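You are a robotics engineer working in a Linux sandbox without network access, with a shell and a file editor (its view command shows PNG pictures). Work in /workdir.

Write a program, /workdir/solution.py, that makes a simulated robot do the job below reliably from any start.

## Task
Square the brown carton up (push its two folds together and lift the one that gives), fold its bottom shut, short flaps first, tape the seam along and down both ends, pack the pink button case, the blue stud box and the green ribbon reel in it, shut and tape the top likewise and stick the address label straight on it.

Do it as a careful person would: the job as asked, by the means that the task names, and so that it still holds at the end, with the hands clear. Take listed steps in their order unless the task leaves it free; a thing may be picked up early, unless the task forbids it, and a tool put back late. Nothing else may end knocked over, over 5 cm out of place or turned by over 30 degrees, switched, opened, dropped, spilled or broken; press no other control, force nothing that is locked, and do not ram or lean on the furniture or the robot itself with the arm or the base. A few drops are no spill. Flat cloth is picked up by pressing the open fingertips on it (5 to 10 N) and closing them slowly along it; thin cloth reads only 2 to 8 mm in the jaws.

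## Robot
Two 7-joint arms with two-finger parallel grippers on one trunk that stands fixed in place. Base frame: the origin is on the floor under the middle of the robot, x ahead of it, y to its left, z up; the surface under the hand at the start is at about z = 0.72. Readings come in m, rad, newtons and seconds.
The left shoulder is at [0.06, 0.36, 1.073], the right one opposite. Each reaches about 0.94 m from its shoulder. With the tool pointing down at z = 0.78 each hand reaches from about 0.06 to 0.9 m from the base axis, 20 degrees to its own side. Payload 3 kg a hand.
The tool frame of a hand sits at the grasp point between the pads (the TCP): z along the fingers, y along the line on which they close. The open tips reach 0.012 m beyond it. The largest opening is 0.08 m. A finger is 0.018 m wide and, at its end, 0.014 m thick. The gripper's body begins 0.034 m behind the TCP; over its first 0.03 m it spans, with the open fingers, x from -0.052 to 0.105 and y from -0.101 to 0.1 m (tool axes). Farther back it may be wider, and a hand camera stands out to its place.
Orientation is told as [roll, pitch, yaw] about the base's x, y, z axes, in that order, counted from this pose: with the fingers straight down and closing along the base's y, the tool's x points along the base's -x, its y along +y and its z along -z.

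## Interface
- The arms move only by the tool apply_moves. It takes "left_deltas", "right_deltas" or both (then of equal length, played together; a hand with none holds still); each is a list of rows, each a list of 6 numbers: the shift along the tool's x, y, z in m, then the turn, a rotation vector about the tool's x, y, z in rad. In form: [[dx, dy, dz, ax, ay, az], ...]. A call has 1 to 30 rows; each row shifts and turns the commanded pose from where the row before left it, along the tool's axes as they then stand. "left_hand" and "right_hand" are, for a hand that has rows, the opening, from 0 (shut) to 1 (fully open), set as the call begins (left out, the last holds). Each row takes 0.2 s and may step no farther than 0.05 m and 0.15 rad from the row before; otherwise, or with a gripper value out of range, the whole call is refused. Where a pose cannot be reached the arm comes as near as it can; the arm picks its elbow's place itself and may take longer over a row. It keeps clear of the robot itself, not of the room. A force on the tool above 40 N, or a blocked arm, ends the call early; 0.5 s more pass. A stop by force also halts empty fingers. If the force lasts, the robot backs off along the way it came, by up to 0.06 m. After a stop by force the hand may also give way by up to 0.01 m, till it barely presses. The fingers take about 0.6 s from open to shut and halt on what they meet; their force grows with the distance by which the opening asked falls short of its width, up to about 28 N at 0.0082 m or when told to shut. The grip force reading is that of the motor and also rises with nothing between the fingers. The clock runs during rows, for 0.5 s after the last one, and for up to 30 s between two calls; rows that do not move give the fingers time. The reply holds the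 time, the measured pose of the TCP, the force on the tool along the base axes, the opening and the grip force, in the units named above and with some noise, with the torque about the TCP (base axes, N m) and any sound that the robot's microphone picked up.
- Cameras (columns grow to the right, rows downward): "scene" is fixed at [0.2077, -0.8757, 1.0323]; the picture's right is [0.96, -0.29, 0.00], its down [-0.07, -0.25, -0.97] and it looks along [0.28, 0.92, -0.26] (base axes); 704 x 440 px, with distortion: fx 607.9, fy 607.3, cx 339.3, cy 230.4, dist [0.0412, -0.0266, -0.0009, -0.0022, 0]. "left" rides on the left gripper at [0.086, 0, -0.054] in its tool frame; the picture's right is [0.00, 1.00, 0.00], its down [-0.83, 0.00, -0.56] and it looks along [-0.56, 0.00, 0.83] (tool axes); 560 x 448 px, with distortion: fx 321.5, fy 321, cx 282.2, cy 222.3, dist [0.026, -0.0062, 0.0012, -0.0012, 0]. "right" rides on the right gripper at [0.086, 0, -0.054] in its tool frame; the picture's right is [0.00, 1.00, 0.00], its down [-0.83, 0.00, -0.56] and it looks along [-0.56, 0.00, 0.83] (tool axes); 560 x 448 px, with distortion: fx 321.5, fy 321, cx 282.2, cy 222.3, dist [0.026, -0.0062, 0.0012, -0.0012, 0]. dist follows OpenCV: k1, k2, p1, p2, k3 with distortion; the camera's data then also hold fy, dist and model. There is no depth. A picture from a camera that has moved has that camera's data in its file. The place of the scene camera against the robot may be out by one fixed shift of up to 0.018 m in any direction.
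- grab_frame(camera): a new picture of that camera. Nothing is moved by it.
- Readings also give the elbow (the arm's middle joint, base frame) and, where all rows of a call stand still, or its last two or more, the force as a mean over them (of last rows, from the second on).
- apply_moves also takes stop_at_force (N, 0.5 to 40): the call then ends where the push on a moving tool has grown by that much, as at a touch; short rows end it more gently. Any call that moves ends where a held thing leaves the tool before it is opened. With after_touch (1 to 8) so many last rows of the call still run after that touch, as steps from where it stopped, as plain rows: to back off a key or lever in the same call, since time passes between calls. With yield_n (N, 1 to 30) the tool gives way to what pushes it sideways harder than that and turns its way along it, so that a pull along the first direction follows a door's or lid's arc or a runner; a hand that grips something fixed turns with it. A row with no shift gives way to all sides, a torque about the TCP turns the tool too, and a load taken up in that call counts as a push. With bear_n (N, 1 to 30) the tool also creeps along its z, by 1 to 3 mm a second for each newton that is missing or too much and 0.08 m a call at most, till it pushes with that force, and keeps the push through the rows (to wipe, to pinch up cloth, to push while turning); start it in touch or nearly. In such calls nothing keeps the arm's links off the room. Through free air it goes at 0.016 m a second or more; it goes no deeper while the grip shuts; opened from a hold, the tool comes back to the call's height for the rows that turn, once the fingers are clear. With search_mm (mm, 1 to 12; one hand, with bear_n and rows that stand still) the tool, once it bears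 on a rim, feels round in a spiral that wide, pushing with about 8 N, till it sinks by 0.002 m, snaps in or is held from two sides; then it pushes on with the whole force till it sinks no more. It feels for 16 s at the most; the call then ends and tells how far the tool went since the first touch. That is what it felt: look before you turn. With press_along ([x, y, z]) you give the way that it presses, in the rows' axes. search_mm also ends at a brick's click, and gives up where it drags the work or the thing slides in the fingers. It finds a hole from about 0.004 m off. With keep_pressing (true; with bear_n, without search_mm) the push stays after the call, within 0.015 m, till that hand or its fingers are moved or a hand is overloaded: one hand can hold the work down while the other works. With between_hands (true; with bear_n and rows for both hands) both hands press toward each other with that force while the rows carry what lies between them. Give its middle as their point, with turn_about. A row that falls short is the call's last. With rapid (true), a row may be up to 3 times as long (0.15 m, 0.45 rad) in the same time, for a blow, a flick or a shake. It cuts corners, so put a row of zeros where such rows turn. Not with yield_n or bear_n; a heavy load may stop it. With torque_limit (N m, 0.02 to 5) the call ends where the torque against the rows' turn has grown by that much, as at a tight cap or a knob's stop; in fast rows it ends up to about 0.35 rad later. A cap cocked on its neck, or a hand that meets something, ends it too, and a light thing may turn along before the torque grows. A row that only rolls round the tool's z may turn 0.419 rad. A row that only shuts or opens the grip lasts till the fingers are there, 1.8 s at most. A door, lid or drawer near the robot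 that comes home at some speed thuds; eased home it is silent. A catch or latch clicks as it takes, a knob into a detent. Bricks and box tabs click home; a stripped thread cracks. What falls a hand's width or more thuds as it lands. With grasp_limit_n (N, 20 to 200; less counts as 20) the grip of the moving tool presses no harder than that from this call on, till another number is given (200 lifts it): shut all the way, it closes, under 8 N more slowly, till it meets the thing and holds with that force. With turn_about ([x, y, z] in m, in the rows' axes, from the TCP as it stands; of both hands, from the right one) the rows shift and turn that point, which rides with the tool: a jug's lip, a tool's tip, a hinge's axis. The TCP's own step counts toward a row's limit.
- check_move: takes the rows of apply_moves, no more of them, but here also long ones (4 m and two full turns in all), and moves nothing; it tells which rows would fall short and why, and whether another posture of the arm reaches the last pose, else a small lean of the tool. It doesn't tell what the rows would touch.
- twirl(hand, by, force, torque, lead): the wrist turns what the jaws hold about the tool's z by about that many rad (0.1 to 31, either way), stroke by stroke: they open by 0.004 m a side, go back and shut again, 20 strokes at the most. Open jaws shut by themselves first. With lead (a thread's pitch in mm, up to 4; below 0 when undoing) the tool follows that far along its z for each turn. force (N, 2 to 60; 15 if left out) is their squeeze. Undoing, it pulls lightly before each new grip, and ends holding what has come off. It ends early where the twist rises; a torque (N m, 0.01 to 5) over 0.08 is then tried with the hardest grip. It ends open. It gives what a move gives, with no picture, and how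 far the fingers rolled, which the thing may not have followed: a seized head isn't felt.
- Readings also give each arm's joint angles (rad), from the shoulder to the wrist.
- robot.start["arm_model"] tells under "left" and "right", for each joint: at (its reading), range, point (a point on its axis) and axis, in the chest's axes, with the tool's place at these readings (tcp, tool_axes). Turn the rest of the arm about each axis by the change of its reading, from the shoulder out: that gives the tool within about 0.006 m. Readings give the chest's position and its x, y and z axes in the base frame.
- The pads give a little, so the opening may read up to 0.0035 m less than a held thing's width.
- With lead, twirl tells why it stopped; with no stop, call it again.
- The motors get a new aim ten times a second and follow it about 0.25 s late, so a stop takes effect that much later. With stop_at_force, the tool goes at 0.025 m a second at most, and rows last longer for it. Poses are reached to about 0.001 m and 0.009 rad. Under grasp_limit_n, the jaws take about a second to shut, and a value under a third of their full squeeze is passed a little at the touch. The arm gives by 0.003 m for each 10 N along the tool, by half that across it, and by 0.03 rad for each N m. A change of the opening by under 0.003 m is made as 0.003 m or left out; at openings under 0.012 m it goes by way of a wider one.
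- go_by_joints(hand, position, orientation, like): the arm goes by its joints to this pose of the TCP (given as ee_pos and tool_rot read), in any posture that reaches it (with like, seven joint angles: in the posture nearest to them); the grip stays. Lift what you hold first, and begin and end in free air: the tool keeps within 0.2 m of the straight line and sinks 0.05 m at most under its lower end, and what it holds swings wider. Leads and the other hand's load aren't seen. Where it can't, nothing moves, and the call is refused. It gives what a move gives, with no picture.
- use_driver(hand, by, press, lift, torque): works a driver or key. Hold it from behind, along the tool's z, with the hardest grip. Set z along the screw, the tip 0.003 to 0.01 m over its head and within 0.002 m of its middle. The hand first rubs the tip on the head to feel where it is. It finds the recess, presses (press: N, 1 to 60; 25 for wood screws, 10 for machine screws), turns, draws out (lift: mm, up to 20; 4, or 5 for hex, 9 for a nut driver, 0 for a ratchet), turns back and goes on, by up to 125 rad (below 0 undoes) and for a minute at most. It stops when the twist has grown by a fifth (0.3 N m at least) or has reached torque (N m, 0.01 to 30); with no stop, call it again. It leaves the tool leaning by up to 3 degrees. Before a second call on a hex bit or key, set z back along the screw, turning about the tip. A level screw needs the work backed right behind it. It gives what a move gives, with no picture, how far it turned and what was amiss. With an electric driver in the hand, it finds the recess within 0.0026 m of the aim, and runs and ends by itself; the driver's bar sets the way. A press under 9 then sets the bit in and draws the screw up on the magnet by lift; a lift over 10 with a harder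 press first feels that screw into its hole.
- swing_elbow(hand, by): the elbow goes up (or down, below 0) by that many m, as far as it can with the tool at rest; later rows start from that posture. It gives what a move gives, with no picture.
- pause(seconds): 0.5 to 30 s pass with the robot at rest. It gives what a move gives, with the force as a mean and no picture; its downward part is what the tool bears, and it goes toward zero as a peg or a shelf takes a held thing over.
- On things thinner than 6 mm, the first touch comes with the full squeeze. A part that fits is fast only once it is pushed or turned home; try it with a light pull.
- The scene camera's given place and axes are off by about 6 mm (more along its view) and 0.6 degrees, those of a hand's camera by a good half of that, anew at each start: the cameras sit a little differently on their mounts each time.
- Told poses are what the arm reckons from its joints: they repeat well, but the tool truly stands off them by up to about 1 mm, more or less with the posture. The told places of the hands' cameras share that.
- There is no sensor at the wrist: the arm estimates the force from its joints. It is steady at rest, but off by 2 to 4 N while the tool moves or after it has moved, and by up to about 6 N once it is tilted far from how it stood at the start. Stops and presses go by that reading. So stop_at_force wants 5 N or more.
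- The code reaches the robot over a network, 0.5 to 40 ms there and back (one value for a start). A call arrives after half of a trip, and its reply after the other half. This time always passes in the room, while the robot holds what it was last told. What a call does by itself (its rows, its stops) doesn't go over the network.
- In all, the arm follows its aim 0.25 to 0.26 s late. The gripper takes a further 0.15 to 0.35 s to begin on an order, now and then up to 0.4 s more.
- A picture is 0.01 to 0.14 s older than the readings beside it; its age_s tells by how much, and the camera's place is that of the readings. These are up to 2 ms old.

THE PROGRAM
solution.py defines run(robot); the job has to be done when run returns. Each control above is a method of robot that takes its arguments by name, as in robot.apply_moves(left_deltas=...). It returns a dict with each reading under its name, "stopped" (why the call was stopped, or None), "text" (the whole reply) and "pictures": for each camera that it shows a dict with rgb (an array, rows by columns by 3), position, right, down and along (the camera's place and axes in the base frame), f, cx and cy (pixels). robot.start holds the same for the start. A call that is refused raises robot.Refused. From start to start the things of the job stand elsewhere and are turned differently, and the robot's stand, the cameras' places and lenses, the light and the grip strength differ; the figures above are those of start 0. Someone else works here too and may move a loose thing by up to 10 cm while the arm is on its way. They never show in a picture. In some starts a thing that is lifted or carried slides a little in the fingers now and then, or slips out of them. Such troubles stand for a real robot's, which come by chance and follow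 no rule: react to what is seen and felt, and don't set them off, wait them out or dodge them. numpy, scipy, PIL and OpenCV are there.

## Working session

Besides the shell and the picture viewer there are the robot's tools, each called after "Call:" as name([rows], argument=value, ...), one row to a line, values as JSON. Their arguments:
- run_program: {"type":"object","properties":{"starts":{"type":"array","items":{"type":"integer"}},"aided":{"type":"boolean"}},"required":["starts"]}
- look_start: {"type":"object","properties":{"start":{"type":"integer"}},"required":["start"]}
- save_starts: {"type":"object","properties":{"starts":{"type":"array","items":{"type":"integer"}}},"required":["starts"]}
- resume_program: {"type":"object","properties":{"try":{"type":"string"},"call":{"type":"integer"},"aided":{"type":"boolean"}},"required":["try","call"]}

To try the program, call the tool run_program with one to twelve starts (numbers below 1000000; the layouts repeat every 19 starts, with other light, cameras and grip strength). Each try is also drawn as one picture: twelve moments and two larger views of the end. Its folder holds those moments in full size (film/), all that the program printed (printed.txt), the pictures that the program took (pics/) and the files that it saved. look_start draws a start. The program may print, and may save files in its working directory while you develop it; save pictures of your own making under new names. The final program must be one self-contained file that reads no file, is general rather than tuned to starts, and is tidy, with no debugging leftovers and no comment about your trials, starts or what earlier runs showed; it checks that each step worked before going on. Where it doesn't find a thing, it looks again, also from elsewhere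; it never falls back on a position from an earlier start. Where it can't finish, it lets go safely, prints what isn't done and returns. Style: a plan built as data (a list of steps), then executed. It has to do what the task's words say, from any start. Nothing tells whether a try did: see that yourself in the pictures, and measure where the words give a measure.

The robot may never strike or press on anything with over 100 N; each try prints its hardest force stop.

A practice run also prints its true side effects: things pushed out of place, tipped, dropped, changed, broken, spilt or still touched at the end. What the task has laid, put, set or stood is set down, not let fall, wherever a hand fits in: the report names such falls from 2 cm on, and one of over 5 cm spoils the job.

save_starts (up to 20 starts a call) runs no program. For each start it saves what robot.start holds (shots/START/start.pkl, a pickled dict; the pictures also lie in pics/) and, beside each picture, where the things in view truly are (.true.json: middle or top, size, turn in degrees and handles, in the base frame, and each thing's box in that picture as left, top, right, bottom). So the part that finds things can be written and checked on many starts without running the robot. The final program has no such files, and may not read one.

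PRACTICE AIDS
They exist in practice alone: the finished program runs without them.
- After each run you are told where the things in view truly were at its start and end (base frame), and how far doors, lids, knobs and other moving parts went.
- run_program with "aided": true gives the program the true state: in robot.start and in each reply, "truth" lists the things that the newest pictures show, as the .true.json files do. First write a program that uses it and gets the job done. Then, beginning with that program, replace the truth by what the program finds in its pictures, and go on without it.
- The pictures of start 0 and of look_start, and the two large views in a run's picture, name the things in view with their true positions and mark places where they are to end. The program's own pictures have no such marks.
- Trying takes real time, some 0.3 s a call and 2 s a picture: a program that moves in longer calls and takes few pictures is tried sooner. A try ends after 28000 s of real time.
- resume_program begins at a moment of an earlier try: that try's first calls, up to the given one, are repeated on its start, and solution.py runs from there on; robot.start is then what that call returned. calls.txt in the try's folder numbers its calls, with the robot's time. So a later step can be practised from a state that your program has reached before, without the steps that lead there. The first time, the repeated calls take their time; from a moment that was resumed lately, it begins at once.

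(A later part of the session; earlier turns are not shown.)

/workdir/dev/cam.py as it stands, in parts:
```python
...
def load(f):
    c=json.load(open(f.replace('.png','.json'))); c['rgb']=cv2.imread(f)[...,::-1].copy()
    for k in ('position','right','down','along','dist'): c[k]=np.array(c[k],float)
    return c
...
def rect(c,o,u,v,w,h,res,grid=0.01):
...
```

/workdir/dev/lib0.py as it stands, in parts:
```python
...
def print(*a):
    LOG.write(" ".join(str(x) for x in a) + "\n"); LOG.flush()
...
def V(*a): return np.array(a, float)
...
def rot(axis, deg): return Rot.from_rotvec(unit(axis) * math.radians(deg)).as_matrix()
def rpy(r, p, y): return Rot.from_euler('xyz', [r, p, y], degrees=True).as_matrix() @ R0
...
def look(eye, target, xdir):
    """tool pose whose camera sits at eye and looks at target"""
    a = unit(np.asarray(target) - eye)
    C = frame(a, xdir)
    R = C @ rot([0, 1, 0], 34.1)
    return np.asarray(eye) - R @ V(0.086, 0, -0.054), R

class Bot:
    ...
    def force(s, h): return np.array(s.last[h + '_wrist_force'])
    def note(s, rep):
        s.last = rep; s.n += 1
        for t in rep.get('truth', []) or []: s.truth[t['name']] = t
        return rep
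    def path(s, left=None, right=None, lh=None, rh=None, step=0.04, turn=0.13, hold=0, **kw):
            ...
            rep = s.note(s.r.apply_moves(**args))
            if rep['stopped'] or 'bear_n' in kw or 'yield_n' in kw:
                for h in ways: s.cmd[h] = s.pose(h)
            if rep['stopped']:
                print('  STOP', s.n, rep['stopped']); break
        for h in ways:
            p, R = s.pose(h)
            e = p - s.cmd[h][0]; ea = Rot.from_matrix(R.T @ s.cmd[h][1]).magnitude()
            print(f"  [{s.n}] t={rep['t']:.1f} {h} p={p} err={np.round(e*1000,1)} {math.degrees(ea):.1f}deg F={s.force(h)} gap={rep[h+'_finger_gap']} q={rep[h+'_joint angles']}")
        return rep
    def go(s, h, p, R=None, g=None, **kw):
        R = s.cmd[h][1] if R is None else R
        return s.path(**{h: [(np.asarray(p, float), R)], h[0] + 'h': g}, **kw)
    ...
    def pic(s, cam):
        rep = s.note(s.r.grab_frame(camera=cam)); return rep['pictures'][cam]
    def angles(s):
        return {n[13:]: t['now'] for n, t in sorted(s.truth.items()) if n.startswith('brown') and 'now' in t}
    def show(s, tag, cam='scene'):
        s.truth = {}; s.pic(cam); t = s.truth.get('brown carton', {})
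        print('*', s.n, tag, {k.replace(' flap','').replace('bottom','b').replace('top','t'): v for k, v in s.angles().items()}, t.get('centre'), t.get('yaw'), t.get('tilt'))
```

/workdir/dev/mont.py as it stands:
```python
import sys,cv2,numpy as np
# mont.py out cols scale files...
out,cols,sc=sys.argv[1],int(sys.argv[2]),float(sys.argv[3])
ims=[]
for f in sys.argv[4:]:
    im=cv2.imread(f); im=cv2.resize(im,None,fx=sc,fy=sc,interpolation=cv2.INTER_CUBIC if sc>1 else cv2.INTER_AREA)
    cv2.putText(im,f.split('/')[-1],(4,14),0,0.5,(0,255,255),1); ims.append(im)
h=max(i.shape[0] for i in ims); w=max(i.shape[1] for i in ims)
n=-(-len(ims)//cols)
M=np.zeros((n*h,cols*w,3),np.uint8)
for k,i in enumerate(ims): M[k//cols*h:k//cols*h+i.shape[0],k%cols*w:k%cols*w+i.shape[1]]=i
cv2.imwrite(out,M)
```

Call:
resume_program(try="004_start8", call=18, aided=true)

```text
start 8: the program ran to its end; ended at 35 s after 28 calls; force stops 1, the hardest at 43 N; side effects: none; picture: runs/005_start8/film.png
truly, at the start (base frame, m): brown carton middle [0.363, -0.041, 0.722], turned -88.0 degrees; pink button case middle [0.306, 0.15, 0.735], turned 86.0 degrees; brown carton inside top [0.321, -0.042, 0.793], turned -88.0 degrees; blue stud box middle [0.434, 0.137, 0.736], turned -11.0 degrees; green ribbon reel middle [0.577, -0.101, 0.734], turned -7.0 degrees; address label middle [0.553, 0.198, 0.795], turned -106.0 degrees; label feeder middle [0.578, 0.191, 0.757], turned -106.0 degrees; brown carton back top flap middle [0.452, -0.177, 0.731], turned to 0.0 degrees (shut 90.0, open 0.0); leaflet middle [0.743, -0.11, 0.853], turned -90.0 degrees; brown carton back wall middle [0.368, -0.181, 0.731], turned to 178.0 degrees (shut 90.0, open 0.0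); brown carton front top flap middle [0.447, -0.038, 0.722], turned to 0.0 degrees (shut 90.0, open 0.0); brown carton left top flap middle [0.441, -0.003, 0.728], turned to 0.0 degrees (shut 90.0, open 0.0); red tape gun middle [0.467, -0.401, 0.749], turned 3.0 degrees; brown carton left wall middle [0.362, -0.006, 0.728], turned to 2.0 degrees (shut 90.0, open 0.0); brown carton back bottom flap middle [0.285, -0.184, 0.731], turned to 0.0 degrees (shut 90.0, open 0.0); brown carton front bottom flap middle [0.279, -0.044, 0.722], turned to 0.0 degrees (shut 90.0, open 0.0)
truly, at the end (base frame, m): brown carton middle [0.362, -0.03, 0.722], turned -88.0 degrees; pink button case middle [0.306, 0.15, 0.735], turned 86.0 degrees; blue stud box middle [0.434, 0.137, 0.736], turned -11.0 degrees; green ribbon reel middle [0.577, -0.101, 0.734], turned -7.0 degrees; address label middle [0.553, 0.198, 0.795], turned -106.0 degrees; brown carton left wall middle [0.36, 0.005, 0.728], turned to 2.0 degrees (shut 90.0, open 0.0); brown carton left bottom flap middle [0.28, 0.001, 0.728], turned to 0.1 degrees (shut 90.0, open 0.0); brown carton left top flap middle [0.44, 0.008, 0.728], turned to 0.1 degrees (shut 90.0, open 0.0); brown carton front bottom flap middle [0.278, -0.034, 0.722], turned to -0.1 degrees (shut 90.0, open 0.0); brown carton front top flap middle [0.445, -0.027, 0.722], turned to -0.0 degrees (shut 90.0, open 0.0); red tape gun middle [0.467, -0.401, 0.749], turned 3.0 degrees; brown carton back wall middle [0.367, -0.17, 0.731], turned to 178.0 degrees (shut 90.0, open 0.0); rubber pad middle [0.412, -0.522, 0.724], turned -90.0 degrees; brown carton back bottom flap middle [0.284, -0.174, 0.731], turned to 0.1 degrees (shut 90.0, open 0.0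); brown carton back top flap middle [0.451, -0.167, 0.73], turned to 0.1 degrees (shut 90.0, open 0.0); rubber pad middle [0.337, -0.57, 0.724], turned -90.0 degrees
truly, parts that move: brown carton back top flap turns from 90 (shut) to 0 (open) degrees: 0 at the start, 0 to 0.1 on the way, 0.1 at the end; brown carton back wall turns from 90 (shut) to 0 (open) degrees: 178 at the start, 178 to 178 on the way, 178 at the end; brown carton front top flap turns from 90 (shut) to 0 (open) degrees: 0 at the start, 0 to 0.1 on the way, -0 at the end; brown carton left top flap turns from 90 (shut) to 0 (open) degrees: 0 at the start, 0 to 0.1 on the way, 0.1 at the end; brown carton left wall turns from 90 (shut) to 0 (open) degrees: 2 at the start, 2 to 2 on the way, 2 at the end; brown carton back bottom flap turns from 90 (shut) to 0 (open) degrees: 0 at the start, 0 to 0.1 on the way, 0.1 at the end; brown carton front bottom flap turns from 90 (shut) to 0 (open) degrees: 0 at the start, -0.1 to 0 on the way, -0.1 at the end; brown carton left bottom flap turns from 90 (shut) to 0 (open) degrees: 0 at the start, 0 to 0.1 on the way, 0.1 at the end
```

```bash
cd /workdir/runs; cd $(ls -d */ | tail -1); pwd; cut -c1-130 log.txt
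```

```text
/workdir/runs/005_start8
  [1] t=13.0 left p=[0.3581 0.0725 0.7337] err=[-0.6  0.6 -0.3] 0.2deg F=[2.7 0.2 1. ] gap=0.048 q=[0.616, 0.475, 0.07, 2.587, -0.
  [1] t=13.0 right p=[ 0.3726 -0.2943  0.7337] err=[-0.1 -1.  -0.3] 0.1deg F=[ 1.1 -4.   1.1] gap=0.048 q=[0.204, 0.398, 0.01, 2.8
* 2 push {'back b': 0.0, 'back t': 0.0, 'back wall': 178.0, 'front b': 0.0, 'front t': 0.0, 'left b': 0.0, 'left t': 0.0, 'left wa
  [3] t=14.1 left p=[0.358  0.073  0.7334] err=[-0.7  1.1 -0.6] 0.2deg F=[2.6 1.5 0.8] gap=0.048 q=[0.616, 0.475, 0.068, 2.587, -0
  [3] t=14.1 right p=[ 0.3722 -0.2938  0.7338] err=[-0.4 -2.  -0.2] 0.1deg F=[ 1.  -6.1  1.4] gap=0.048 q=[0.208, 0.398, 0.01, 2.8
* 4 push {'back b': 0.0, 'back t': 0.0, 'back wall': 178.0, 'front b': 0.0, 'front t': 0.0, 'left b': 0.0, 'left t': 0.0, 'left wa
  [5] t=15.2 left p=[0.3582 0.0744 0.7337] err=[-0.5  2.5 -0.3] 0.5deg F=[1.2 4.9 1.2] gap=0.048 q=[0.599, 0.473, 0.082, 2.587, -0
  [5] t=15.2 right p=[ 0.3723 -0.2927  0.7337] err=[-0.3 -2.4 -0.3] 0.2deg F=[ 0.1 -8.4 -0.2] gap=0.048 q=[0.213, 0.398, 0.009, 2.
* 6 push {'back b': 0.0, 'back t': 0.0, 'back wall': 178.0, 'front b': 0.0, 'front t': 0.1, 'left b': 0.0, 'left t': 0.0, 'left wa
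  [7] t=16.4 left p=[0.358  0.0752 0.7335] err=[-0.7  3.3 -0.5] 0.6deg F=[1.4 6.4 1.8] gap=0.048 q=[0.6, 0.473, 0.08, 2.587, -0.38
  [7] t=16.4 right p=[ 0.372  -0.2916  0.7336] err=[-0.5 -2.8 -0.4] 0.3deg F=[ -0.4 -12.1   0.8] gap=0.048 q=[0.218, 0.398, 0.009,
* 8 push {'back b': 0.0, 'back t': 0.0, 'back wall': 178.0, 'front b': 0.0, 'front t': 0.1, 'left b': 0.0, 'left t': 0.0, 'left wa
  [9] t=17.5 left p=[0.3581 0.0757 0.7337] err=[-0.6  3.8 -0.3] 0.6deg F=[1.5 7.9 1.4] gap=0.048 q=[0.6, 0.471, 0.079, 2.588, -0.3
  [9] t=17.5 right p=[ 0.3722 -0.2907  0.7337] err=[-0.3 -3.4 -0.3] 0.2deg F=[  0.4 -12.6   0.7] gap=0.048 q=[0.222, 0.398, 0.009,
* 10 push {'back b': 0.0, 'back t': 0.0, 'back wall': 178.0, 'front b': 0.0, 'front t': 0.1, 'left b': 0.0, 'left t': 0.0, 'left w
  [11] t=18.6 left p=[0.3581 0.0766 0.7334] err=[-0.6  4.7 -0.6] 0.7deg F=[ 0.5 10.1  1.5] gap=0.048 q=[0.6, 0.471, 0.077, 2.59, -
  [11] t=18.6 right p=[ 0.3721 -0.2901  0.7339] err=[-0.3 -4.3 -0.1] 0.3deg F=[  1.1 -14.5   0.3] gap=0.048 q=[0.227, 0.398, 0.007
* 12 push {'back b': 0.0, 'back t': 0.0, 'back wall': 178.0, 'front b': 0.0, 'front t': 0.1, 'left b': 0.0, 'left t': 0.0, 'left w
  [13] t=20.2 left p=[0.3578 0.0765 0.7332] err=[-0.9  4.6 -0.8] 0.8deg F=[0.2 9.5 1. ] gap=0.048 q=[0.593, 0.473, 0.084, 2.588, -
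  [13] t=20.2 right p=[ 0.372  -0.2897  0.7481] err=[-0.4 -3.2 -0.4] 0.3deg F=[  1.2 -13.2  -1.7] gap=0.048 q=[0.234, 0.333, 0.003
* 14 8 {'back b': 0.0, 'back t': 0.0, 'back wall': 178.0, 'front b': 0.0, 'front t': 0.1, 'left b': 0.0, 'left t': 0.0, 'left wall
  [15] t=21.9 left p=[0.3576 0.0775 0.7329] err=[-1.1  5.6 -1.1] 0.8deg F=[ 0.7 12.6  2.8] gap=0.048 q=[0.592, 0.471, 0.084, 2.59,
  [15] t=21.9 right p=[ 0.3715 -0.2874  0.7646] err=[-0.8 -4.3 -0.6] 0.2deg F=[  1.6 -17.4   1.8] gap=0.048 q=[0.255, 0.257, -0.00
* 16 15 {'back b': 0.0, 'back t': 0.0, 'back wall': 178.0, 'front b': 0.0, 'front t': 0.1, 'left b': 0.0, 'left t': 0.0, 'left wal
  [17] t=23.8 left p=[0.3572 0.0803 0.7328] err=[-1.5  8.4 -1.2] 0.9deg F=[ 1.  19.7  4.4] gap=0.048 q=[0.599, 0.469, 0.073, 2.597
  [17] t=23.8 right p=[ 0.3715 -0.2803  0.7886] err=[-0.5 -5.6  0.4] 0.0deg F=[  1.1 -25.4   2.9] gap=0.048 q=[0.29, 0.145, -0.023
* 18 25 {'back b': 0.0, 'back t': 0.0, 'back wall': 178.0, 'front b': 0.0, 'front t': 0.1, 'left b': 0.0, 'left t': 0.0, 'left wal
  [19] t=25.8 left p=[0.3568 0.0838 0.7331] err=[-1.9 11.9 -0.9] 1.2deg F=[ 0.8 28.9  5.2] gap=0.048 q=[0.6, 0.466, 0.068, 2.602, 
  [19] t=25.8 right p=[ 0.3714 -0.2719  0.811 ] err=[-0.1 -9.4  1.7] 0.1deg F=[  2.7 -37.    8.5] gap=0.048 q=[0.339, 0.044, -0.05
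* 20 35 {'back b': 0.0, 'back t': 0.0, 'back wall': 178.0, 'front b': 0.0, 'front t': 0.1, 'left b': 0.0, 'left t': 0.0, 'left wal
  STOP 21 stopped in row 2 (right hand): the force on the tool passed its limit at 43 N (the readings are from after the stop); th
  [21] t=26.6 left p=[0.3564 0.0856 0.7334] err=[0. 0. 0.] 0.0deg F=[1.1 0.9 0.3] gap=0.048 q=[0.6, 0.463, 0.066, 2.604, -0.393, 0
  [21] t=26.6 right p=[ 0.3709 -0.2725  0.8118] err=[0. 0. 0.] 0.0deg F=[ 0.7 -8.   2.6] gap=0.048 q=[0.339, 0.04, -0.059, 2.948, 
* 22 45 {'back b': 0.0, 'back t': 0.0, 'back wall': 178.0, 'front b': 0.0, 'front t': 0.1, 'left b': 0.0, 'left t': 0.0, 'left wal
  [25] t=29.9 right p=[ 0.3708 -0.3412  0.8121] err=[-0.1  1.3  0.3] 0.2deg F=[-0.6  0.2  0.3] gap=0.048 q=[0.22, 0.016, -0.15, 2.
* 26 released {'back b': 0.1, 'back t': 0.1, 'back wall': 178.0, 'front b': -0.1, 'front t': -0.0, 'left b': 0.1, 'left t': 0.1, '
* 28 later {'back b': 0.1, 'back t': 0.1, 'back wall': 178.0, 'front b': -0.1, 'front t': -0.0, 'left b': 0.1, 'left t': 0.1, 'lef
```

```bash
cd /workdir/dev; cat > e3.py <<'E'
def run(robot):
    b = Bot(robot)
    b.path(left=[(V(0.42, 0.05, 0.93), rpy(-90, 0, 0))], right=[(V(0.42, -0.25, 0.98), rpy(0, 0, 0))], lh=0.3)
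    for eye, tg, xd, RL in [(V(0.42, -0.05, 1.0), V(0.42, 0.06, 0.93), V(0, 0, 1), None),]:
        pass
    # left hand points down, right camera looks at it from the side
    b.go('left', V(0.42, 0.05, 0.95), rpy(0, 0, -90))
    p, R = look(V(0.42, -0.08, 0.955), V(0.42, 0.05, 0.955), V(0, 0, -1))
    b.go('right', V(0.42, -0.25, 0.98), R); print(p)
    b.go('right', p, R); b.pic('right')
    b.go('left', V(0.42, 0.07, 0.95), rpy(0, 0, -90))
    b.go('right', p + V(0, -0.08, 0), R); b.pic('right')
    b.go('left', V(0.42, 0.07, 0.95), rpy(0, 0, -45)); b.pic('right')
    b.go('left', V(0.42, 0.07, 0.95), rpy(0, 0, 0)); b.pic('right')
    b.go('right', p + V(0, -0.2, 0), R); b.pic('right')
    b.go('left', V(0.42, 0.07, 0.95), rpy(0, 0, -90)); b.pic('right')
E
sed -i '/rpy(-90, 0, 0))\], right/c\    b.path(left=[(V(0.42, 0.1, 0.98), rpy(0, 0, 0))], right=[(V(0.42, -0.25, 0.98), rpy(0, 0, 0))], lh=0.3)' e3.py
cat lib0.py e3.py > ../solution.py
```

```text
(no output)
```

Call:
run_program(starts=[8])

```text
start 8: the program ran to its end; ended at 20 s after 16 calls; force stops 0; side effects: none; picture: runs/006_start8/film.png
truly, at the start (base frame, m): brown carton middle [0.363, -0.041, 0.722], turned -88.0 degrees; pink button case middle [0.306, 0.15, 0.735], turned 86.0 degrees; brown carton inside top [0.321, -0.042, 0.793], turned -88.0 degrees; blue stud box middle [0.434, 0.137, 0.736], turned -11.0 degrees; green ribbon reel middle [0.577, -0.101, 0.734], turned -7.0 degrees; address label middle [0.553, 0.198, 0.795], turned -106.0 degrees; label feeder middle [0.578, 0.191, 0.757], turned -106.0 degrees; brown carton back top flap middle [0.452, -0.177, 0.731], turned to 0.0 degrees (shut 90.0, open 0.0); leaflet middle [0.743, -0.11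, 0.853], turned -90.0 degrees; brown carton back wall middle [0.368, -0.181, 0.731], turned to 178.0 degrees (shut 90.0, open 0.0); brown carton front top flap middle [0.447, -0.038, 0.722], turned to 0.0 degrees (shut 90.0, open 0.0); brown carton left top flap middle [0.441, -0.003, 0.728], turned to 0.0 degrees (shut 90.0, open 0.0); red tape gun middle [0.467, -0.401, 0.749], turned 3.0 degrees; brown carton left wall middle [0.362, -0.006, 0.728], turned to 2.0 degrees (shut 90.0, open 0.0); brown carton back bottom flap middle [0.285, -0.184, 0.731], turned to 0.0 degrees (shut 90.0, open 0.0); brown carton front bottom flap middle [0.279, -0.044, 0.722], turned to 0.0 degrees (shut 90.0, open 0.0)
truly, at the end (base frame, m): brown carton middle [0.363, -0.041, 0.722], turned -88.0 degrees; pink button case middle [0.306, 0.15, 0.735], turned 86.0 degrees; brown carton inside top [0.321, -0.042, 0.793], turned -88.0 degrees; blue stud box middle [0.434, 0.137, 0.736], turned -11.0 degrees; green ribbon reel middle [0.577, -0.101, 0.734], turned -7.0 degrees; address label middle [0.553, 0.198, 0.795], turned -106.0 degrees; brown carton left top flap middle [0.441, -0.003, 0.728], turned to 0.0 degrees (shut 90.0, open 0.0); brown carton left wall middle [0.362, -0.006, 0.728], turned to 2.0 degrees (shut 90.0, open 0.0); brown carton front top flap middle [0.447, -0.038, 0.722], turned to 0.0 degrees (shut 90.0, open 0.0); brown carton back top flap middle [0.452, -0.177, 0.731], turned to 0.0 degrees (shut 90.0, open 0.0); brown carton back wall middle [0.368, -0.181, 0.731], turned to 178.0 degrees (shut 90.0, open 0.0); brown carton left bottom flap middle [0.282, -0.009, 0.728], turned to 0.0 degrees (shut 90.0, open 0.0); label feeder middle [0.578, 0.191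, 0.757], turned -106.0 degrees; brown carton front bottom flap middle [0.279, -0.044, 0.722], turned to 0.0 degrees (shut 90.0, open 0.0); brown carton back bottom flap middle [0.285, -0.184, 0.731], turned to 0.0 degrees (shut 90.0, open 0.0); red tape gun middle [0.467, -0.401, 0.749], turned 3.0 degrees
truly, parts that move: brown carton back top flap turns from 90 (shut) to 0 (open) degrees: 0 at the start, 0 to 0 on the way, 0 at the end; brown carton back wall turns from 90 (shut) to 0 (open) degrees: 178 at the start, 178 to 178 on the way, 178 at the end; brown carton front top flap turns from 90 (shut) to 0 (open) degrees: 0 at the start, 0 to 0 on the way, 0 at the end; brown carton left top flap turns from 90 (shut) to 0 (open) degrees: 0 at the start, 0 to 0 on the way, 0 at the end; brown carton left wall turns from 90 (shut) to 0 (open) degrees: 2 at the start, 2 to 2 on the way, 2 at the end; brown carton back bottom flap turns from 90 (shut) to 0 (open) degrees: 0 at the start, 0 to 0 on the way, 0 at the end; brown carton front bottom flap turns from 90 (shut) to 0 (open) degrees: 0 at the start, 0 to 0 on the way, 0 at the end; brown carton left bottom flap turns from 90 (shut) to 0 (open) degrees: 0 at the start, 0 to 0 on the way, 0 at the end
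```

```bash
cd /workdir/runs; cd $(ls -d */ | tail -1); pwd; cut -c1-170 log.txt; python3 /workdir/dev/mont.py /tmp/a.png 3 1.1 $(ls pics/*right.png | tail -n +2)
```

```text
/workdir/runs/006_start8
  [1] t=2.1 left p=[0.4197 0.1002 0.9791] err=[-0.3  0.2 -0.9] 0.2deg F=[ 1.6 -2.1  0.8] gap=0.0238 q=[0.346, -0.185, 0.283, 2.532, 0.07, 0.789, 0.576]
  [1] t=2.1 right p=[ 0.42   -0.2493  0.9805] err=[0.  0.7 0.5] 0.1deg F=[1.9 0.4 0.7] gap=0.08 q=[0.278, -0.393, 0.021, 2.737, 0.012, 0.794, 0.288]
  [2] t=5.2 left p=[0.4205 0.0498 0.9506] err=[ 0.5 -0.2  0.6] 0.2deg F=[ 1.7 -2.7  0.7] gap=0.0238 q=[0.464, -0.033, 0.248, 2.452, 0.007, 0.721, -0.866]
  [3] t=8.6 right p=[ 0.4197 -0.2495  0.9798] err=[-0.3  0.5 -0.2] 0.3deg F=[2.2 0.1 1. ] gap=0.08 q=[1.145, -0.827, -1.286, 2.824, 0.312, 0.653, -1.838]
[0.42   0.0129 0.9959]
  [4] t=10.5 right p=[0.4191 0.0124 0.9962] err=[-0.9 -0.5  0.3] 0.1deg F=[ 2.  -0.1  1.9] gap=0.08 q=[2.178, -0.799, -1.447, 2.628, 0.609, 0.019, -1.658]
  [6] t=11.2 left p=[0.4199 0.0702 0.9503] err=[-0.1  0.2  0.3] 0.3deg F=[-1.  -2.   0.5] gap=0.0238 q=[0.449, -0.07, 0.23, 2.498, 0.023, 0.712, -0.906]
  [7] t=12.1 right p=[ 0.4194 -0.067   0.9963] err=[-0.6  0.1  0.4] 0.2deg F=[3.4 1.5 1.2] gap=0.08 q=[1.819, -0.817, -1.326, 2.758, 0.531, 0.171, -1.686]
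  [9] t=14.0 left p=[0.4202 0.07   0.9502] err=[0.2 0.  0.2] 0.1deg F=[ 2.  -2.1 -1.7] gap=0.0238 q=[0.415, -0.07, 0.265, 2.496, 0.024, 0.714, -0.122]
  [11] t=15.9 left p=[0.4202 0.0701 0.9502] err=[0.2 0.1 0.2] 0.2deg F=[ 2.4 -2.3  1.6] gap=0.0238 q=[0.38, -0.07, 0.298, 2.496, 0.028, 0.714, 0.663]
  [13] t=17.1 right p=[ 0.4194 -0.1866  0.9964] err=[-0.6  0.5  0.5] 0.3deg F=[3.1 2.2 0.7] gap=0.08 q=[1.307, -0.841, -1.227, 2.838, 0.387, 0.499, -1.751]
  [15] t=20.2 left p=[0.4208 0.0696 0.9501] err=[ 0.8 -0.4  0.1] 0.2deg F=[ 1.5 -2.1 -1.4] gap=0.0238 q=[0.44, -0.066, 0.241, 2.494, 0.021, 0.714, -0.908]
```

View /tmp/a.png

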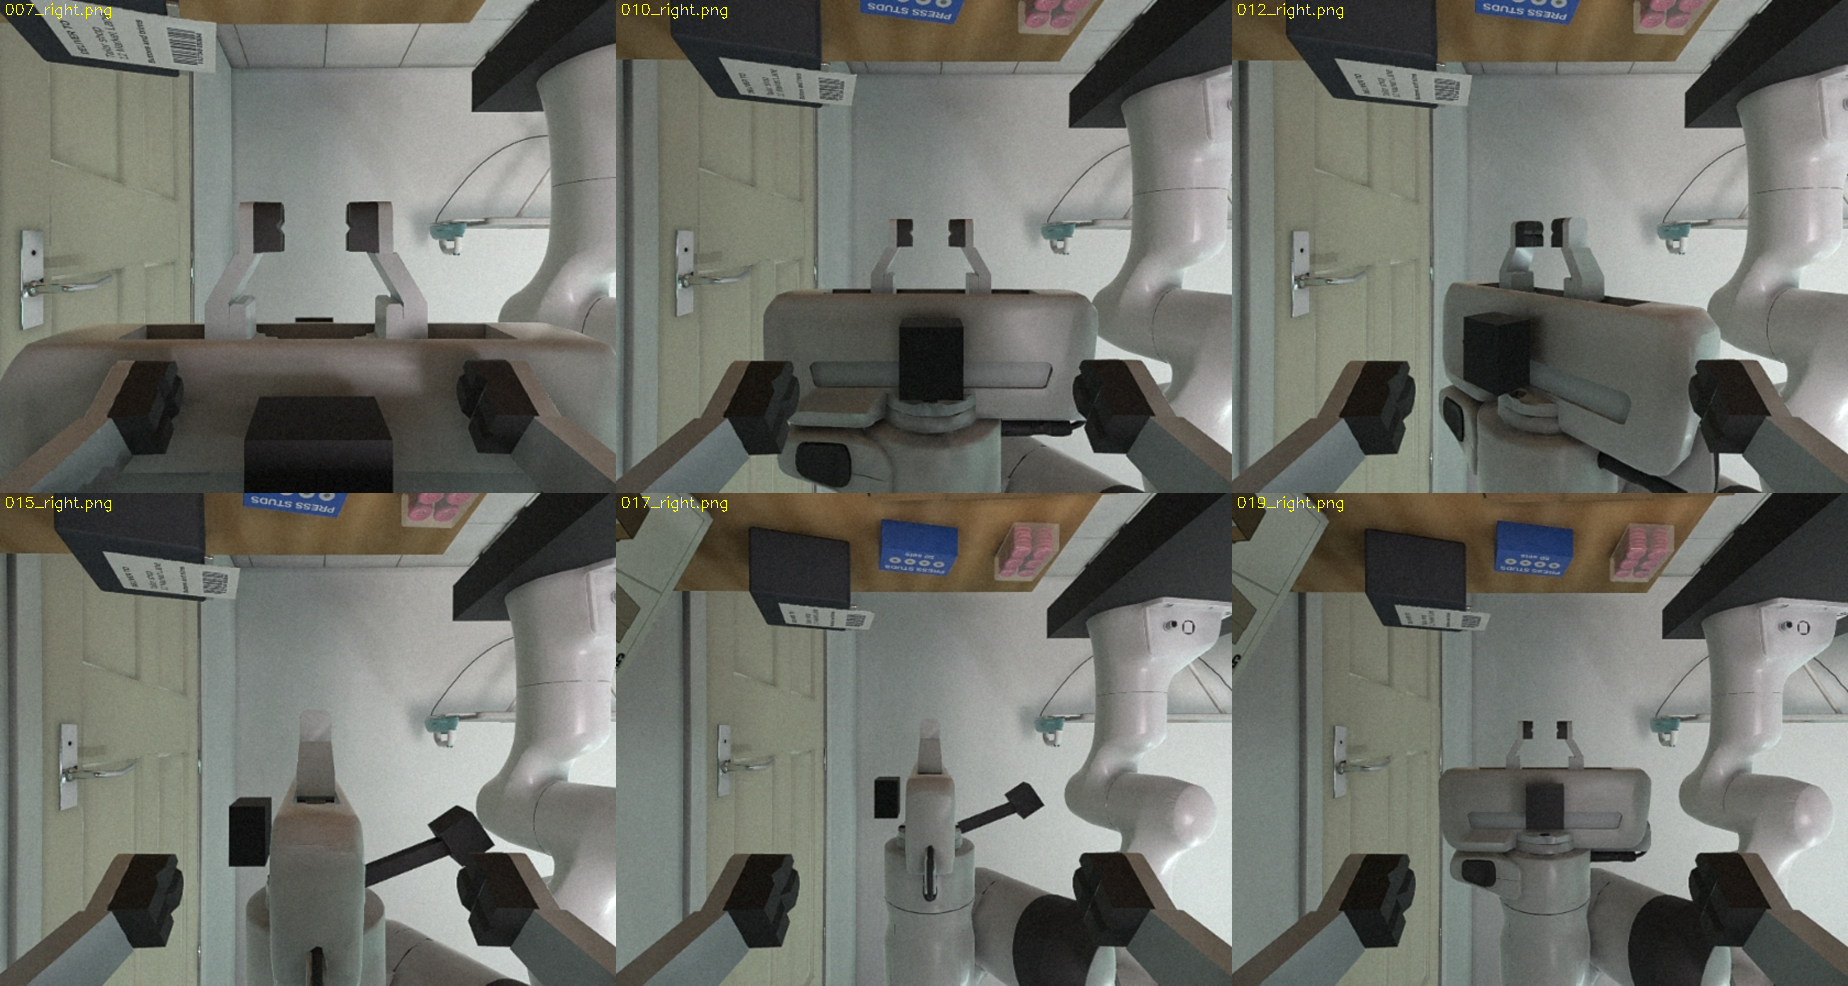

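```bash
cd /workdir/dev; python3 -c "
from cam import *
d='../runs/006_start8/pics/'
def g(im): return (255*(im/255.)**0.7).astype(np.uint8)
a=rect(load(d+'015_right.png'),[0.42-0.12,0.07,0.95+0.14],[1,0,0],[0,0,-1],0.2,0.17,0.00025)
b=rect(load(d+'010_right.png'),[0.42-0.11,0.07,0.95+0.14],[1,0,0],[0,0,-1],0.22,0.17,0.00025)
c=rect(load(d+'017_right.png'),[0.42-0.12,0.07,0.95+0.2],[1,0,0],[0,0,-1],0.2,0.22,0.0004)
e=rect(load(d+'007_right.png'),[0.4205-0.04,0.05-0.009,0.9506+0.04],[1,0,0],[0,0,-1],0.08,0.055,0.0001)
M=np.zeros((680+550,1700,3),np.uint8)
M[:680,:800]=a;M[:680,810:810+b.shape[1]]=b;M[680:680+c.shape[0],:c.shape[1]]=c;M[680:680+e.shape[0],810:810+e.shape[1]]=e
cv2.imwrite('/tmp/a.png',g(M))
"
```

```text
(no output)
```

View /tmp/a.png

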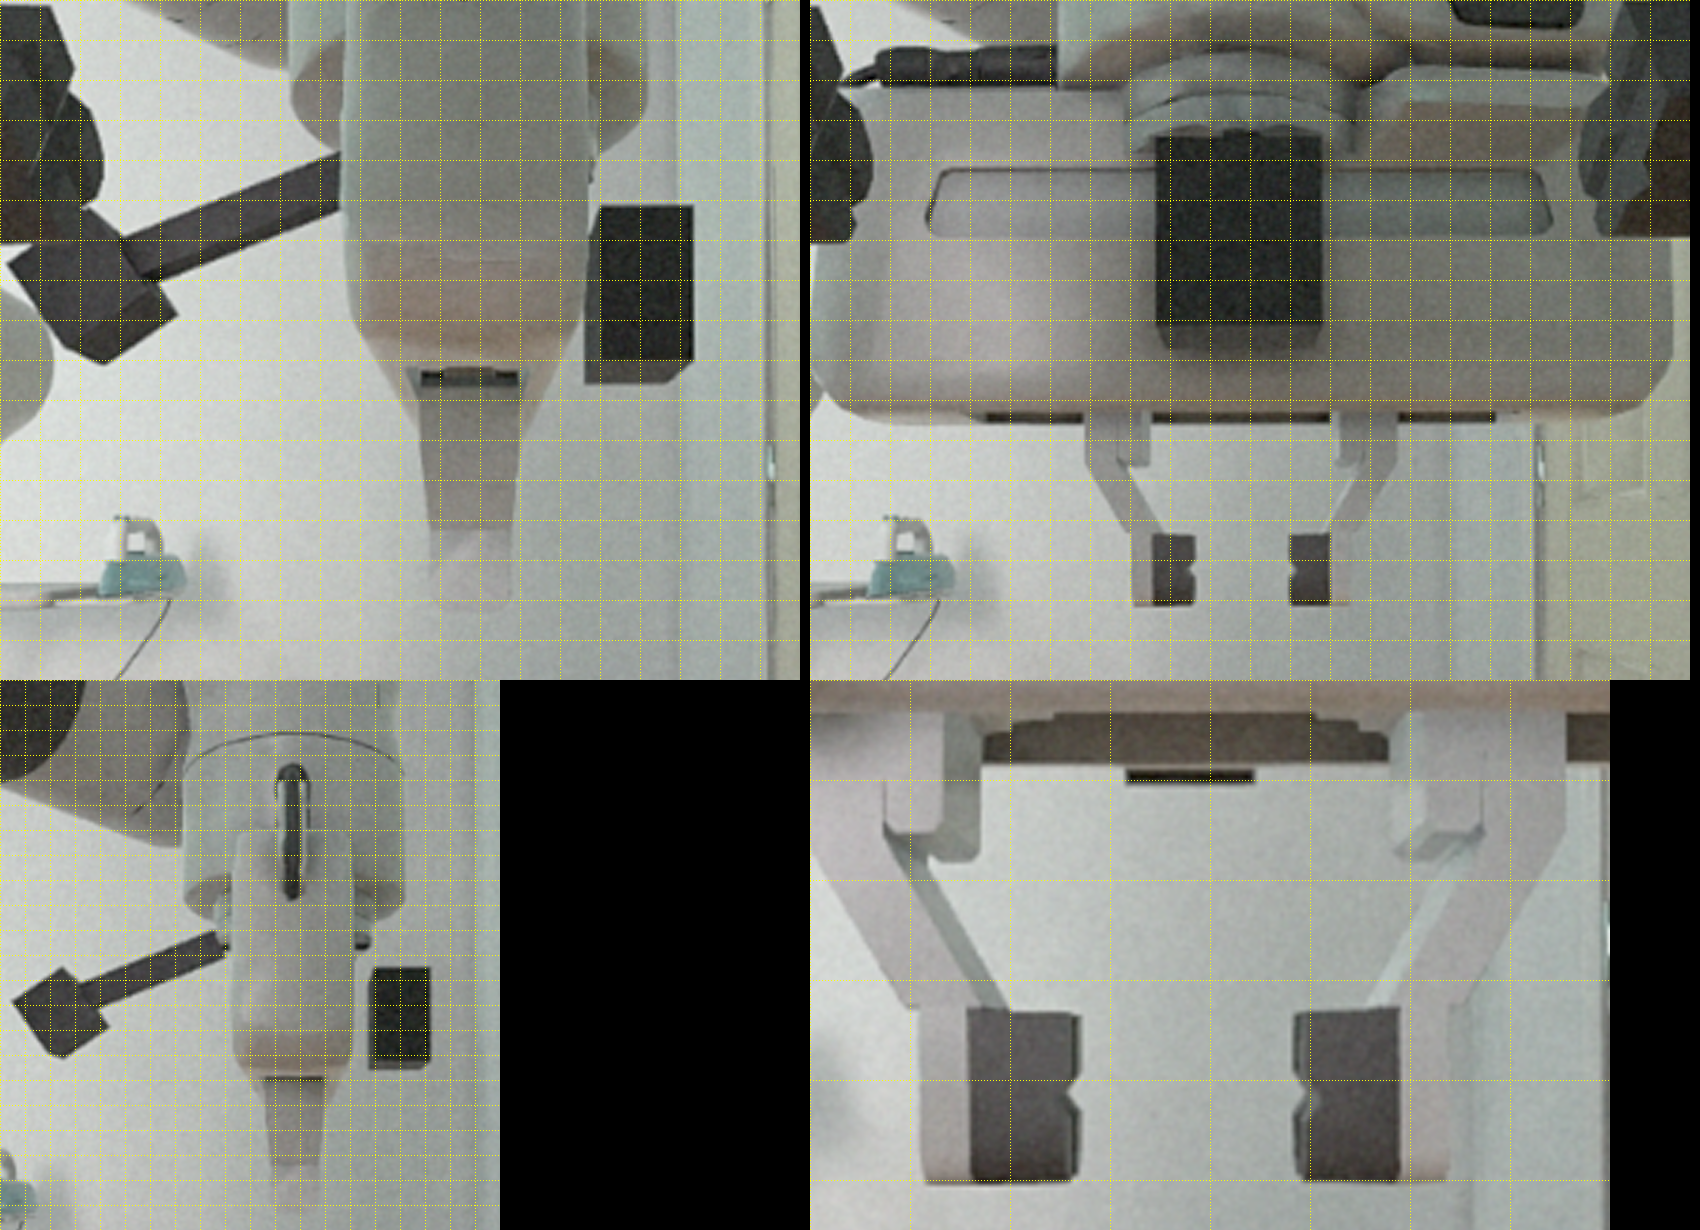

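```bash
cd /workdir/dev; python3 - <<'E'
s=open('lib0.py').read()
s=s.replace('''print(f"  [{s.n}] t={rep['t']:.1f} {h} p={p} err={np.round(e*1000,1)} {math.degrees(ea):.1f}deg F={s.force(h)} gap={rep[h+'_finger_gap']} q={rep[h+'_joint angles']}")''','''print(f"  [{s.n}] {h[0]} p={p} e={np.round(e*1000,1)} {math.degrees(ea):.1f}d F={s.force(h)} g={rep[h+'_finger_gap']} q={np.round(rep[h+'_joint angles'],2)}")''')
open('lib0.py','w').write(s)
E
cat > e2.py <<'E'
def run(robot):
    b = Bot(robot)
    c = V(0.363, -0.041, 0.72); Rc = rot([0, 0, 1], 2.2)
    W = lambda a, u, z: c + Rc @ V(a, u, z)
    def L(u, z, tilt):
        R = Rc @ rot([1, 0, 0], -tilt) @ rpy(0, 0, -90)
        return W(0, u + 0.003, z) - R @ V(-0.006, 0, 0.0075), R
    def Rr(u, z, tilt):
        R = Rc @ rot([1, 0, 0], tilt) @ rpy(0, 0, -90)
        return W(0, u - 0.003, z) - R @ V(0.006, 0, 0.0075), R
    b.path(left=[L(0.112, 0.1, 8)], right=[Rr(-0.252, 0.1, 12)], lh=0.6, rh=0.6)
    for tl, zl, tr, zr in [(8, 0.0047, 12, 0.0084), (8, 0.0047, 20, 0.010), (3, 0.0037, 12, 0.007)]:
        b.path(left=[L(0.112, zl, tl)], right=[Rr(-0.252, zr, tr)], step=0.02, hold=2)
        for d in (0.004, 0.008):
            b.path(left=[L(0.105 - d * 1.3, zl, tl)], right=[Rr(-0.245 + d, zr, tr)], step=0.003, hold=2)
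        b.show('push', 'right')
        for dz in (0.003, 0.006, 0.012, 0.024):
            b.path(left=[b.cmd['left']], right=[Rr(-0.245 + d + dz * dz / 0.28, zr + dz, tr)], step=0.002, hold=1)
            b.show(dz, 'right')
        if b.angles().get('back wall', 178) < 176: break
        b.path(left=[b.cmd['left']], right=[Rr(-0.245 + d, zr, tr)], step=0.004)
E
cat lib0.py e2.py > ../solution.py
```

```text
(no output)
```

Call:
run_program(starts=[8], aided=true)

```text
start 8: the program ran to its end; ended at 26 s after 26 calls; force stops 2, the hardest at 40 N; side effects: carton is still touched; carton right is still touched; carton back is still touched; carton left is still touched; picture: runs/007_start8/film.png
truly, at the start (base frame, m): brown carton middle [0.363, -0.041, 0.722], turned -88.0 degrees; pink button case middle [0.306, 0.15, 0.735], turned 86.0 degrees; brown carton inside top [0.321, -0.042, 0.793], turned -88.0 degrees; blue stud box middle [0.434, 0.137, 0.736], turned -11.0 degrees; green ribbon reel middle [0.577, -0.101, 0.734], turned -7.0 degrees; address label middle [0.553, 0.198, 0.795], turned -106.0 degrees; label feeder middle [0.578, 0.191, 0.757], turned -106.0 degrees; brown carton back top flap middle [0.452, -0.177, 0.731], turned to 0.0 degrees (shut 90.0, open 0.0); leaflet middle [0.743, -0.11, 0.853], turned -90.0 degrees; brown carton back wall middle [0.368, -0.181, 0.731], turned to 178.0 degrees (shut 90.0, open 0.0); brown carton front top flap middle [0.447, -0.038, 0.722], turned to 0.0 degrees (shut 90.0, open 0.0); brown carton left top flap middle [0.441, -0.003, 0.728], turned to 0.0 degrees (shut 90.0, open 0.0); red tape gun middle [0.467, -0.401, 0.749], turned 3.0 degrees; brown carton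 left wall middle [0.362, -0.006, 0.728], turned to 2.0 degrees (shut 90.0, open 0.0); brown carton back bottom flap middle [0.285, -0.184, 0.731], turned to 0.0 degrees (shut 90.0, open 0.0); brown carton front bottom flap middle [0.279, -0.044, 0.722], turned to 0.0 degrees (shut 90.0, open 0.0)
truly, at the end (base frame, m): brown carton middle [0.363, -0.041, 0.722], turned -88.0 degrees; pink button case middle [0.306, 0.15, 0.735], turned 86.0 degrees; blue stud box middle [0.434, 0.137, 0.736], turned -11.0 degrees; green ribbon reel middle [0.577, -0.101, 0.734], turned -7.0 degrees; address label middle [0.553, 0.198, 0.795], turned -106.0 degrees; brown carton left wall middle [0.362, -0.004, 0.739], turned to 11.3 degrees (shut 90.0, open 0.0); brown carton left bottom flap middle [0.282, -0.007, 0.739], turned to 0.0 degrees (shut 90.0, open 0.0); brown carton left top flap middle [0.442, -0.001, 0.739], turned to 0.0 degrees (shut 90.0, open 0.0); brown carton back wall middle [0.369, -0.178, 0.753], turned to 168.7 degrees (shut 90.0, open 0.0); brown carton front bottom flap middle [0.28, -0.044, 0.722], turned to 0.1 degrees (shut 90.0, open 0.0); brown carton front top flap middle [0.447, -0.038, 0.722], turned to 0.0 degrees (shut 90.0, open 0.0); brown carton back bottom flap middle [0.285, -0.181, 0.753], turned to 0.0 degrees (shut 90.0, open 0.0); brown carton back top flap middle [0.453, -0.175, 0.753], turned to 0.0 degrees (shut 90.0, open 0.0); red tape gun middle [0.467, -0.401, 0.749], turned 3.0 degrees; label feeder middle [0.578, 0.191, 0.757], turned -106.0 degrees; rubber pad middle [0.337, -0.57, 0.724], turned -90.0 degrees
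truly, parts that move: brown carton back top flap turns from 90 (shut) to 0 (open) degrees: 0 at the start, 0 to 0 on the way, 0 at the end; brown carton back wall turns from 90 (shut) to 0 (open) degrees: 178 at the start, 168.7 to 178 on the way, 168.7 at the end; brown carton front top flap turns from 90 (shut) to 0 (open) degrees: 0 at the start, 0 to 0 on the way, 0 at the end; brown carton left top flap turns from 90 (shut) to 0 (open) degrees: 0 at the start, 0 to 0 on the way, 0 at the end; brown carton left wall turns from 90 (shut) to 0 (open) degrees: 2 at the start, 2 to 11.3 on the way, 11.3 at the end; brown carton back bottom flap turns from 90 (shut) to 0 (open) degrees: 0 at the start, 0 to 0 on the way, 0 at the end; brown carton front bottom flap turns from 90 (shut) to 0 (open) degrees: 0 at the start, 0 to 0.1 on the way, 0.1 at the end; brown carton left bottom flap turns from 90 (shut) to 0 (open) degrees: 0 at the start, 0 to 0 on the way, 0 at the end
```

```bash
cd /workdir/runs; cd $(ls -d */ | tail -1); pwd; sed 's/ g=.*//; s/.back b.*\(.back wall[^,]*\),.*}/\1/' log.txt
```

```text
/workdir/runs/007_start8
  [1] l p=[0.3581 0.0807 0.8268] e=[-0.2 -0.2  0.2] 0.3d F=[ 2.5 -2.6  0.3]
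  [1] r p=[ 0.373  -0.3028  0.8263] e=[-0.1  0.4  0.2] 0.2d F=[ 1.  -1.3  0. ]
  STOP 2 stopped in row 7 (left hand): the force on the tool passed its limit at 40 N (the readings are from after the stop); the commanded pose is now the measured one
  [2] l p=[0.3583 0.0808 0.7339] e=[0. 0. 0.] 0.0d F=[ 1.7 -1.  -0.5]
  [2] r p=[ 0.3724 -0.3034  0.7377] e=[0. 0. 0.] 0.0d F=[ 0.6 -0.8  0.2]
  STOP 3 stopped in row 4 (left hand): the force on the tool passed its limit at 40 N (the readings are from after the stop); the commanded pose is now the measured one
  [3] l p=[0.3586 0.0754 0.7336] e=[0. 0. 0.] 0.0d F=[ 2.  -1.1 -0.4]
  [3] r p=[ 0.3721 -0.2979  0.7353] e=[0. 0. 0.] 0.0d F=[0.2 0.2 0.9]
  [4] l p=[0.3592 0.0723 0.7333] e=[0.2 8.8 2. ] 1.1d F=[ 1.5 25.8  9.3]
  [4] r p=[ 0.3728 -0.297   0.7353] e=[ 0.3 -8.8  0.8] 0.9d F=[  1.9 -26.6   0. ]
* 5 push {'back wall': 178.0 [0.363, -0.042, 0.722] -88.0 0
  [6] l p=[0.3592 0.0723 0.7333] e=[0.2 8.8 2. ] 1.1d F=[ 1.6 26.   9.3]
  [6] r p=[ 0.3724 -0.2972  0.7382] e=[-0.1 -9.   0.7] 0.8d F=[  2.5 -24.3   0.4]
* 7 0.003 {'back wall': 178.0 [0.363, -0.042, 0.723] -88.0 1
  [8] l p=[0.3592 0.0724 0.7333] e=[0.2 8.9 2. ] 0.8d F=[ 1.5 23.   9.1]
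  [8] r p=[ 0.3723 -0.2968  0.7414] e=[-0.2 -8.7  0.9] 0.8d F=[  1.1 -25.9   0.6]
* 9 0.006 {'back wall': 178.0 [0.363, -0.042, 0.724] -88.0 1
  [10] l p=[0.3592 0.0725 0.7333] e=[0.2 9.  2. ] 0.7d F=[ 1.2 22.9  9.7]
  [10] r p=[ 0.3723 -0.2967  0.7468] e=[-0.2 -9.   0.3] 0.9d F=[  1.9 -27.2   0. ]
* 11 0.012 {'back wall': 178.0 [0.363, -0.042, 0.726] -88.0 2
  [12] l p=[0.3592 0.0726 0.7333] e=[0.2 9.1 2. ] 0.8d F=[ 1.1 23.7  9.9]
  [12] r p=[ 0.3724 -0.2959  0.7588] e=[-0.  -9.7  0.3] 0.9d F=[  1.7 -29.    1.4]
* 13 0.024 {'back wall': 178.0 [0.363, -0.042, 0.729] -88.0 4
  [14] l p=[0.3592 0.0727 0.7333] e=[0.2 9.2 2. ] 0.8d F=[ 1.6 23.3  9.3]
  [14] r p=[ 0.3725 -0.2969  0.7351] e=[ 0.  -8.7  0.6] 0.8d F=[  1.4 -24.8   0.2]
  [15] l p=[0.3579 0.0787 0.7334] e=[-0.4 -2.2  2.1] 0.2d F=[ 0.5 -6.8  3.7]
  [15] r p=[ 0.3731 -0.3039  0.7349] e=[-0.   0.1 -0.1] 0.2d F=[0.7 1.3 0.6]
  [16] l p=[0.3593 0.0739 0.7334] e=[0.5 5.2 2.1] 0.5d F=[ 0.2 11.5  8.8]
  [16] r p=[ 0.3732 -0.2977  0.7356] e=[ 0.5 -4.7  0.6] 0.6d F=[  1.2 -14.4   0.7]
  [17] l p=[0.3593 0.0735 0.7334] e=[ 0.3 10.   2.1] 0.8d F=[-0.1 25.6 11.7]
  [17] r p=[ 0.3733 -0.2977  0.7353] e=[ 0.8 -8.7  0.3] 1.0d F=[  2.3 -25.7   0.5]
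* 18 push {'back wall': 178.0 [0.363, -0.041, 0.722] -88.0 0
  [19] l p=[0.3593 0.0735 0.7333] e=[ 0.3 10.   2. ] 0.8d F=[-0.3 25.6 11.7]
  [19] r p=[ 0.3726 -0.2977  0.7386] e=[ 0.1 -8.7  0.6] 1.1d F=[  2.3 -28.   -0.3]
* 20 0.003 {'back wall': 177.3 [0.363, -0.041, 0.722] -88.0 0
  [21] l p=[0.3593 0.0735 0.7333] e=[ 0.3 10.   2. ] 0.8d F=[ 0.  25.4 11.2]
  [21] r p=[ 0.3731 -0.2976  0.7417] e=[ 0.6 -8.7  0.7] 1.0d F=[  2.3 -28.1   1.3]
* 22 0.006 {'back wall': 175.9 [0.364, -0.041, 0.722] -88.0 0
  [23] l p=[0.3593 0.0735 0.7333] e=[ 0.3 10.   2. ] 0.8d F=[ 0.2 25.5 11.4]
  [23] r p=[ 0.373  -0.2969  0.7479] e=[ 0.5 -8.4  0.9] 1.0d F=[  3.2 -28.6   2. ]
* 24 0.012 {'back wall': 173.4 [0.363, -0.041, 0.722] -88.0 0
  [25] l p=[0.3593 0.0735 0.7333] e=[ 0.3 10.   2. ] 0.8d F=[ 0.  25.3 11.3]
  [25] r p=[ 0.3732 -0.2948  0.7598] e=[ 0.8 -7.8  0.8] 0.9d F=[  3.9 -25.1   4.8]
* 26 0.024 {'back wall': 168.7 [0.363, -0.041, 0.722] -88.0 0
```

```bash
cd /workdir/dev; cat > e2.py <<'E'
def run(robot):
    b = Bot(robot)
    c = V(0.363, -0.041, 0.72); Rc = rot([0, 0, 1], 2.2)
    W = lambda a, u, z: c + Rc @ V(a, u, z)
    def L(u, z, tilt):
        R = Rc @ rot([1, 0, 0], -tilt) @ rpy(0, 0, -90)
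        return W(0, u, z) - R @ V(-0.009, 0, 0.012), R
    def Rr(u, z, tilt):
        R = Rc @ rot([1, 0, 0], tilt) @ rpy(0, 0, -90)
        return W(0, u, z) - R @ V(0.009, 0, 0.012), R
    def arc(a, d, r=0.139):
        t = math.radians(a); return Rr(-0.105 - r * math.cos(t) + d, 0.0035 + r * math.sin(t), 20)
    for a, d in ((15, 0.004), (20, 0.002), (30, 0.0), (40, -0.001), (55, -0.002)):
        b.path(left=[L(0.105 - max(d, 0), 0.003, 8)], right=[arc(a, d, 0.139 if a < 25 else 0.13)], step=0.004, hold=1)
        b.show(a, 'right')
    b.pic('left'); b.pic('scene')
    for a in (45, 35, 25, 15):
        b.path(right=[arc(a, -0.002, 0.13)], step=0.004, hold=1)
        b.show(a, 'right')
    b.go('right', b.cmd['right'][0] + V(0, -0.03, 0.0), step=0.005); b.show('released', 'right')
    b.note(robot.pause(seconds=5)); b.show('later', 'right')
E
cat lib0.py e2.py > ../solution.py
cat > /workdir/dev/last.sh <<'E'
#!/bin/bash
cd /workdir/runs; cd $(ls -d */ | tail -1); pwd
E
chmod +x last.sh
```

```text
(no output)
```

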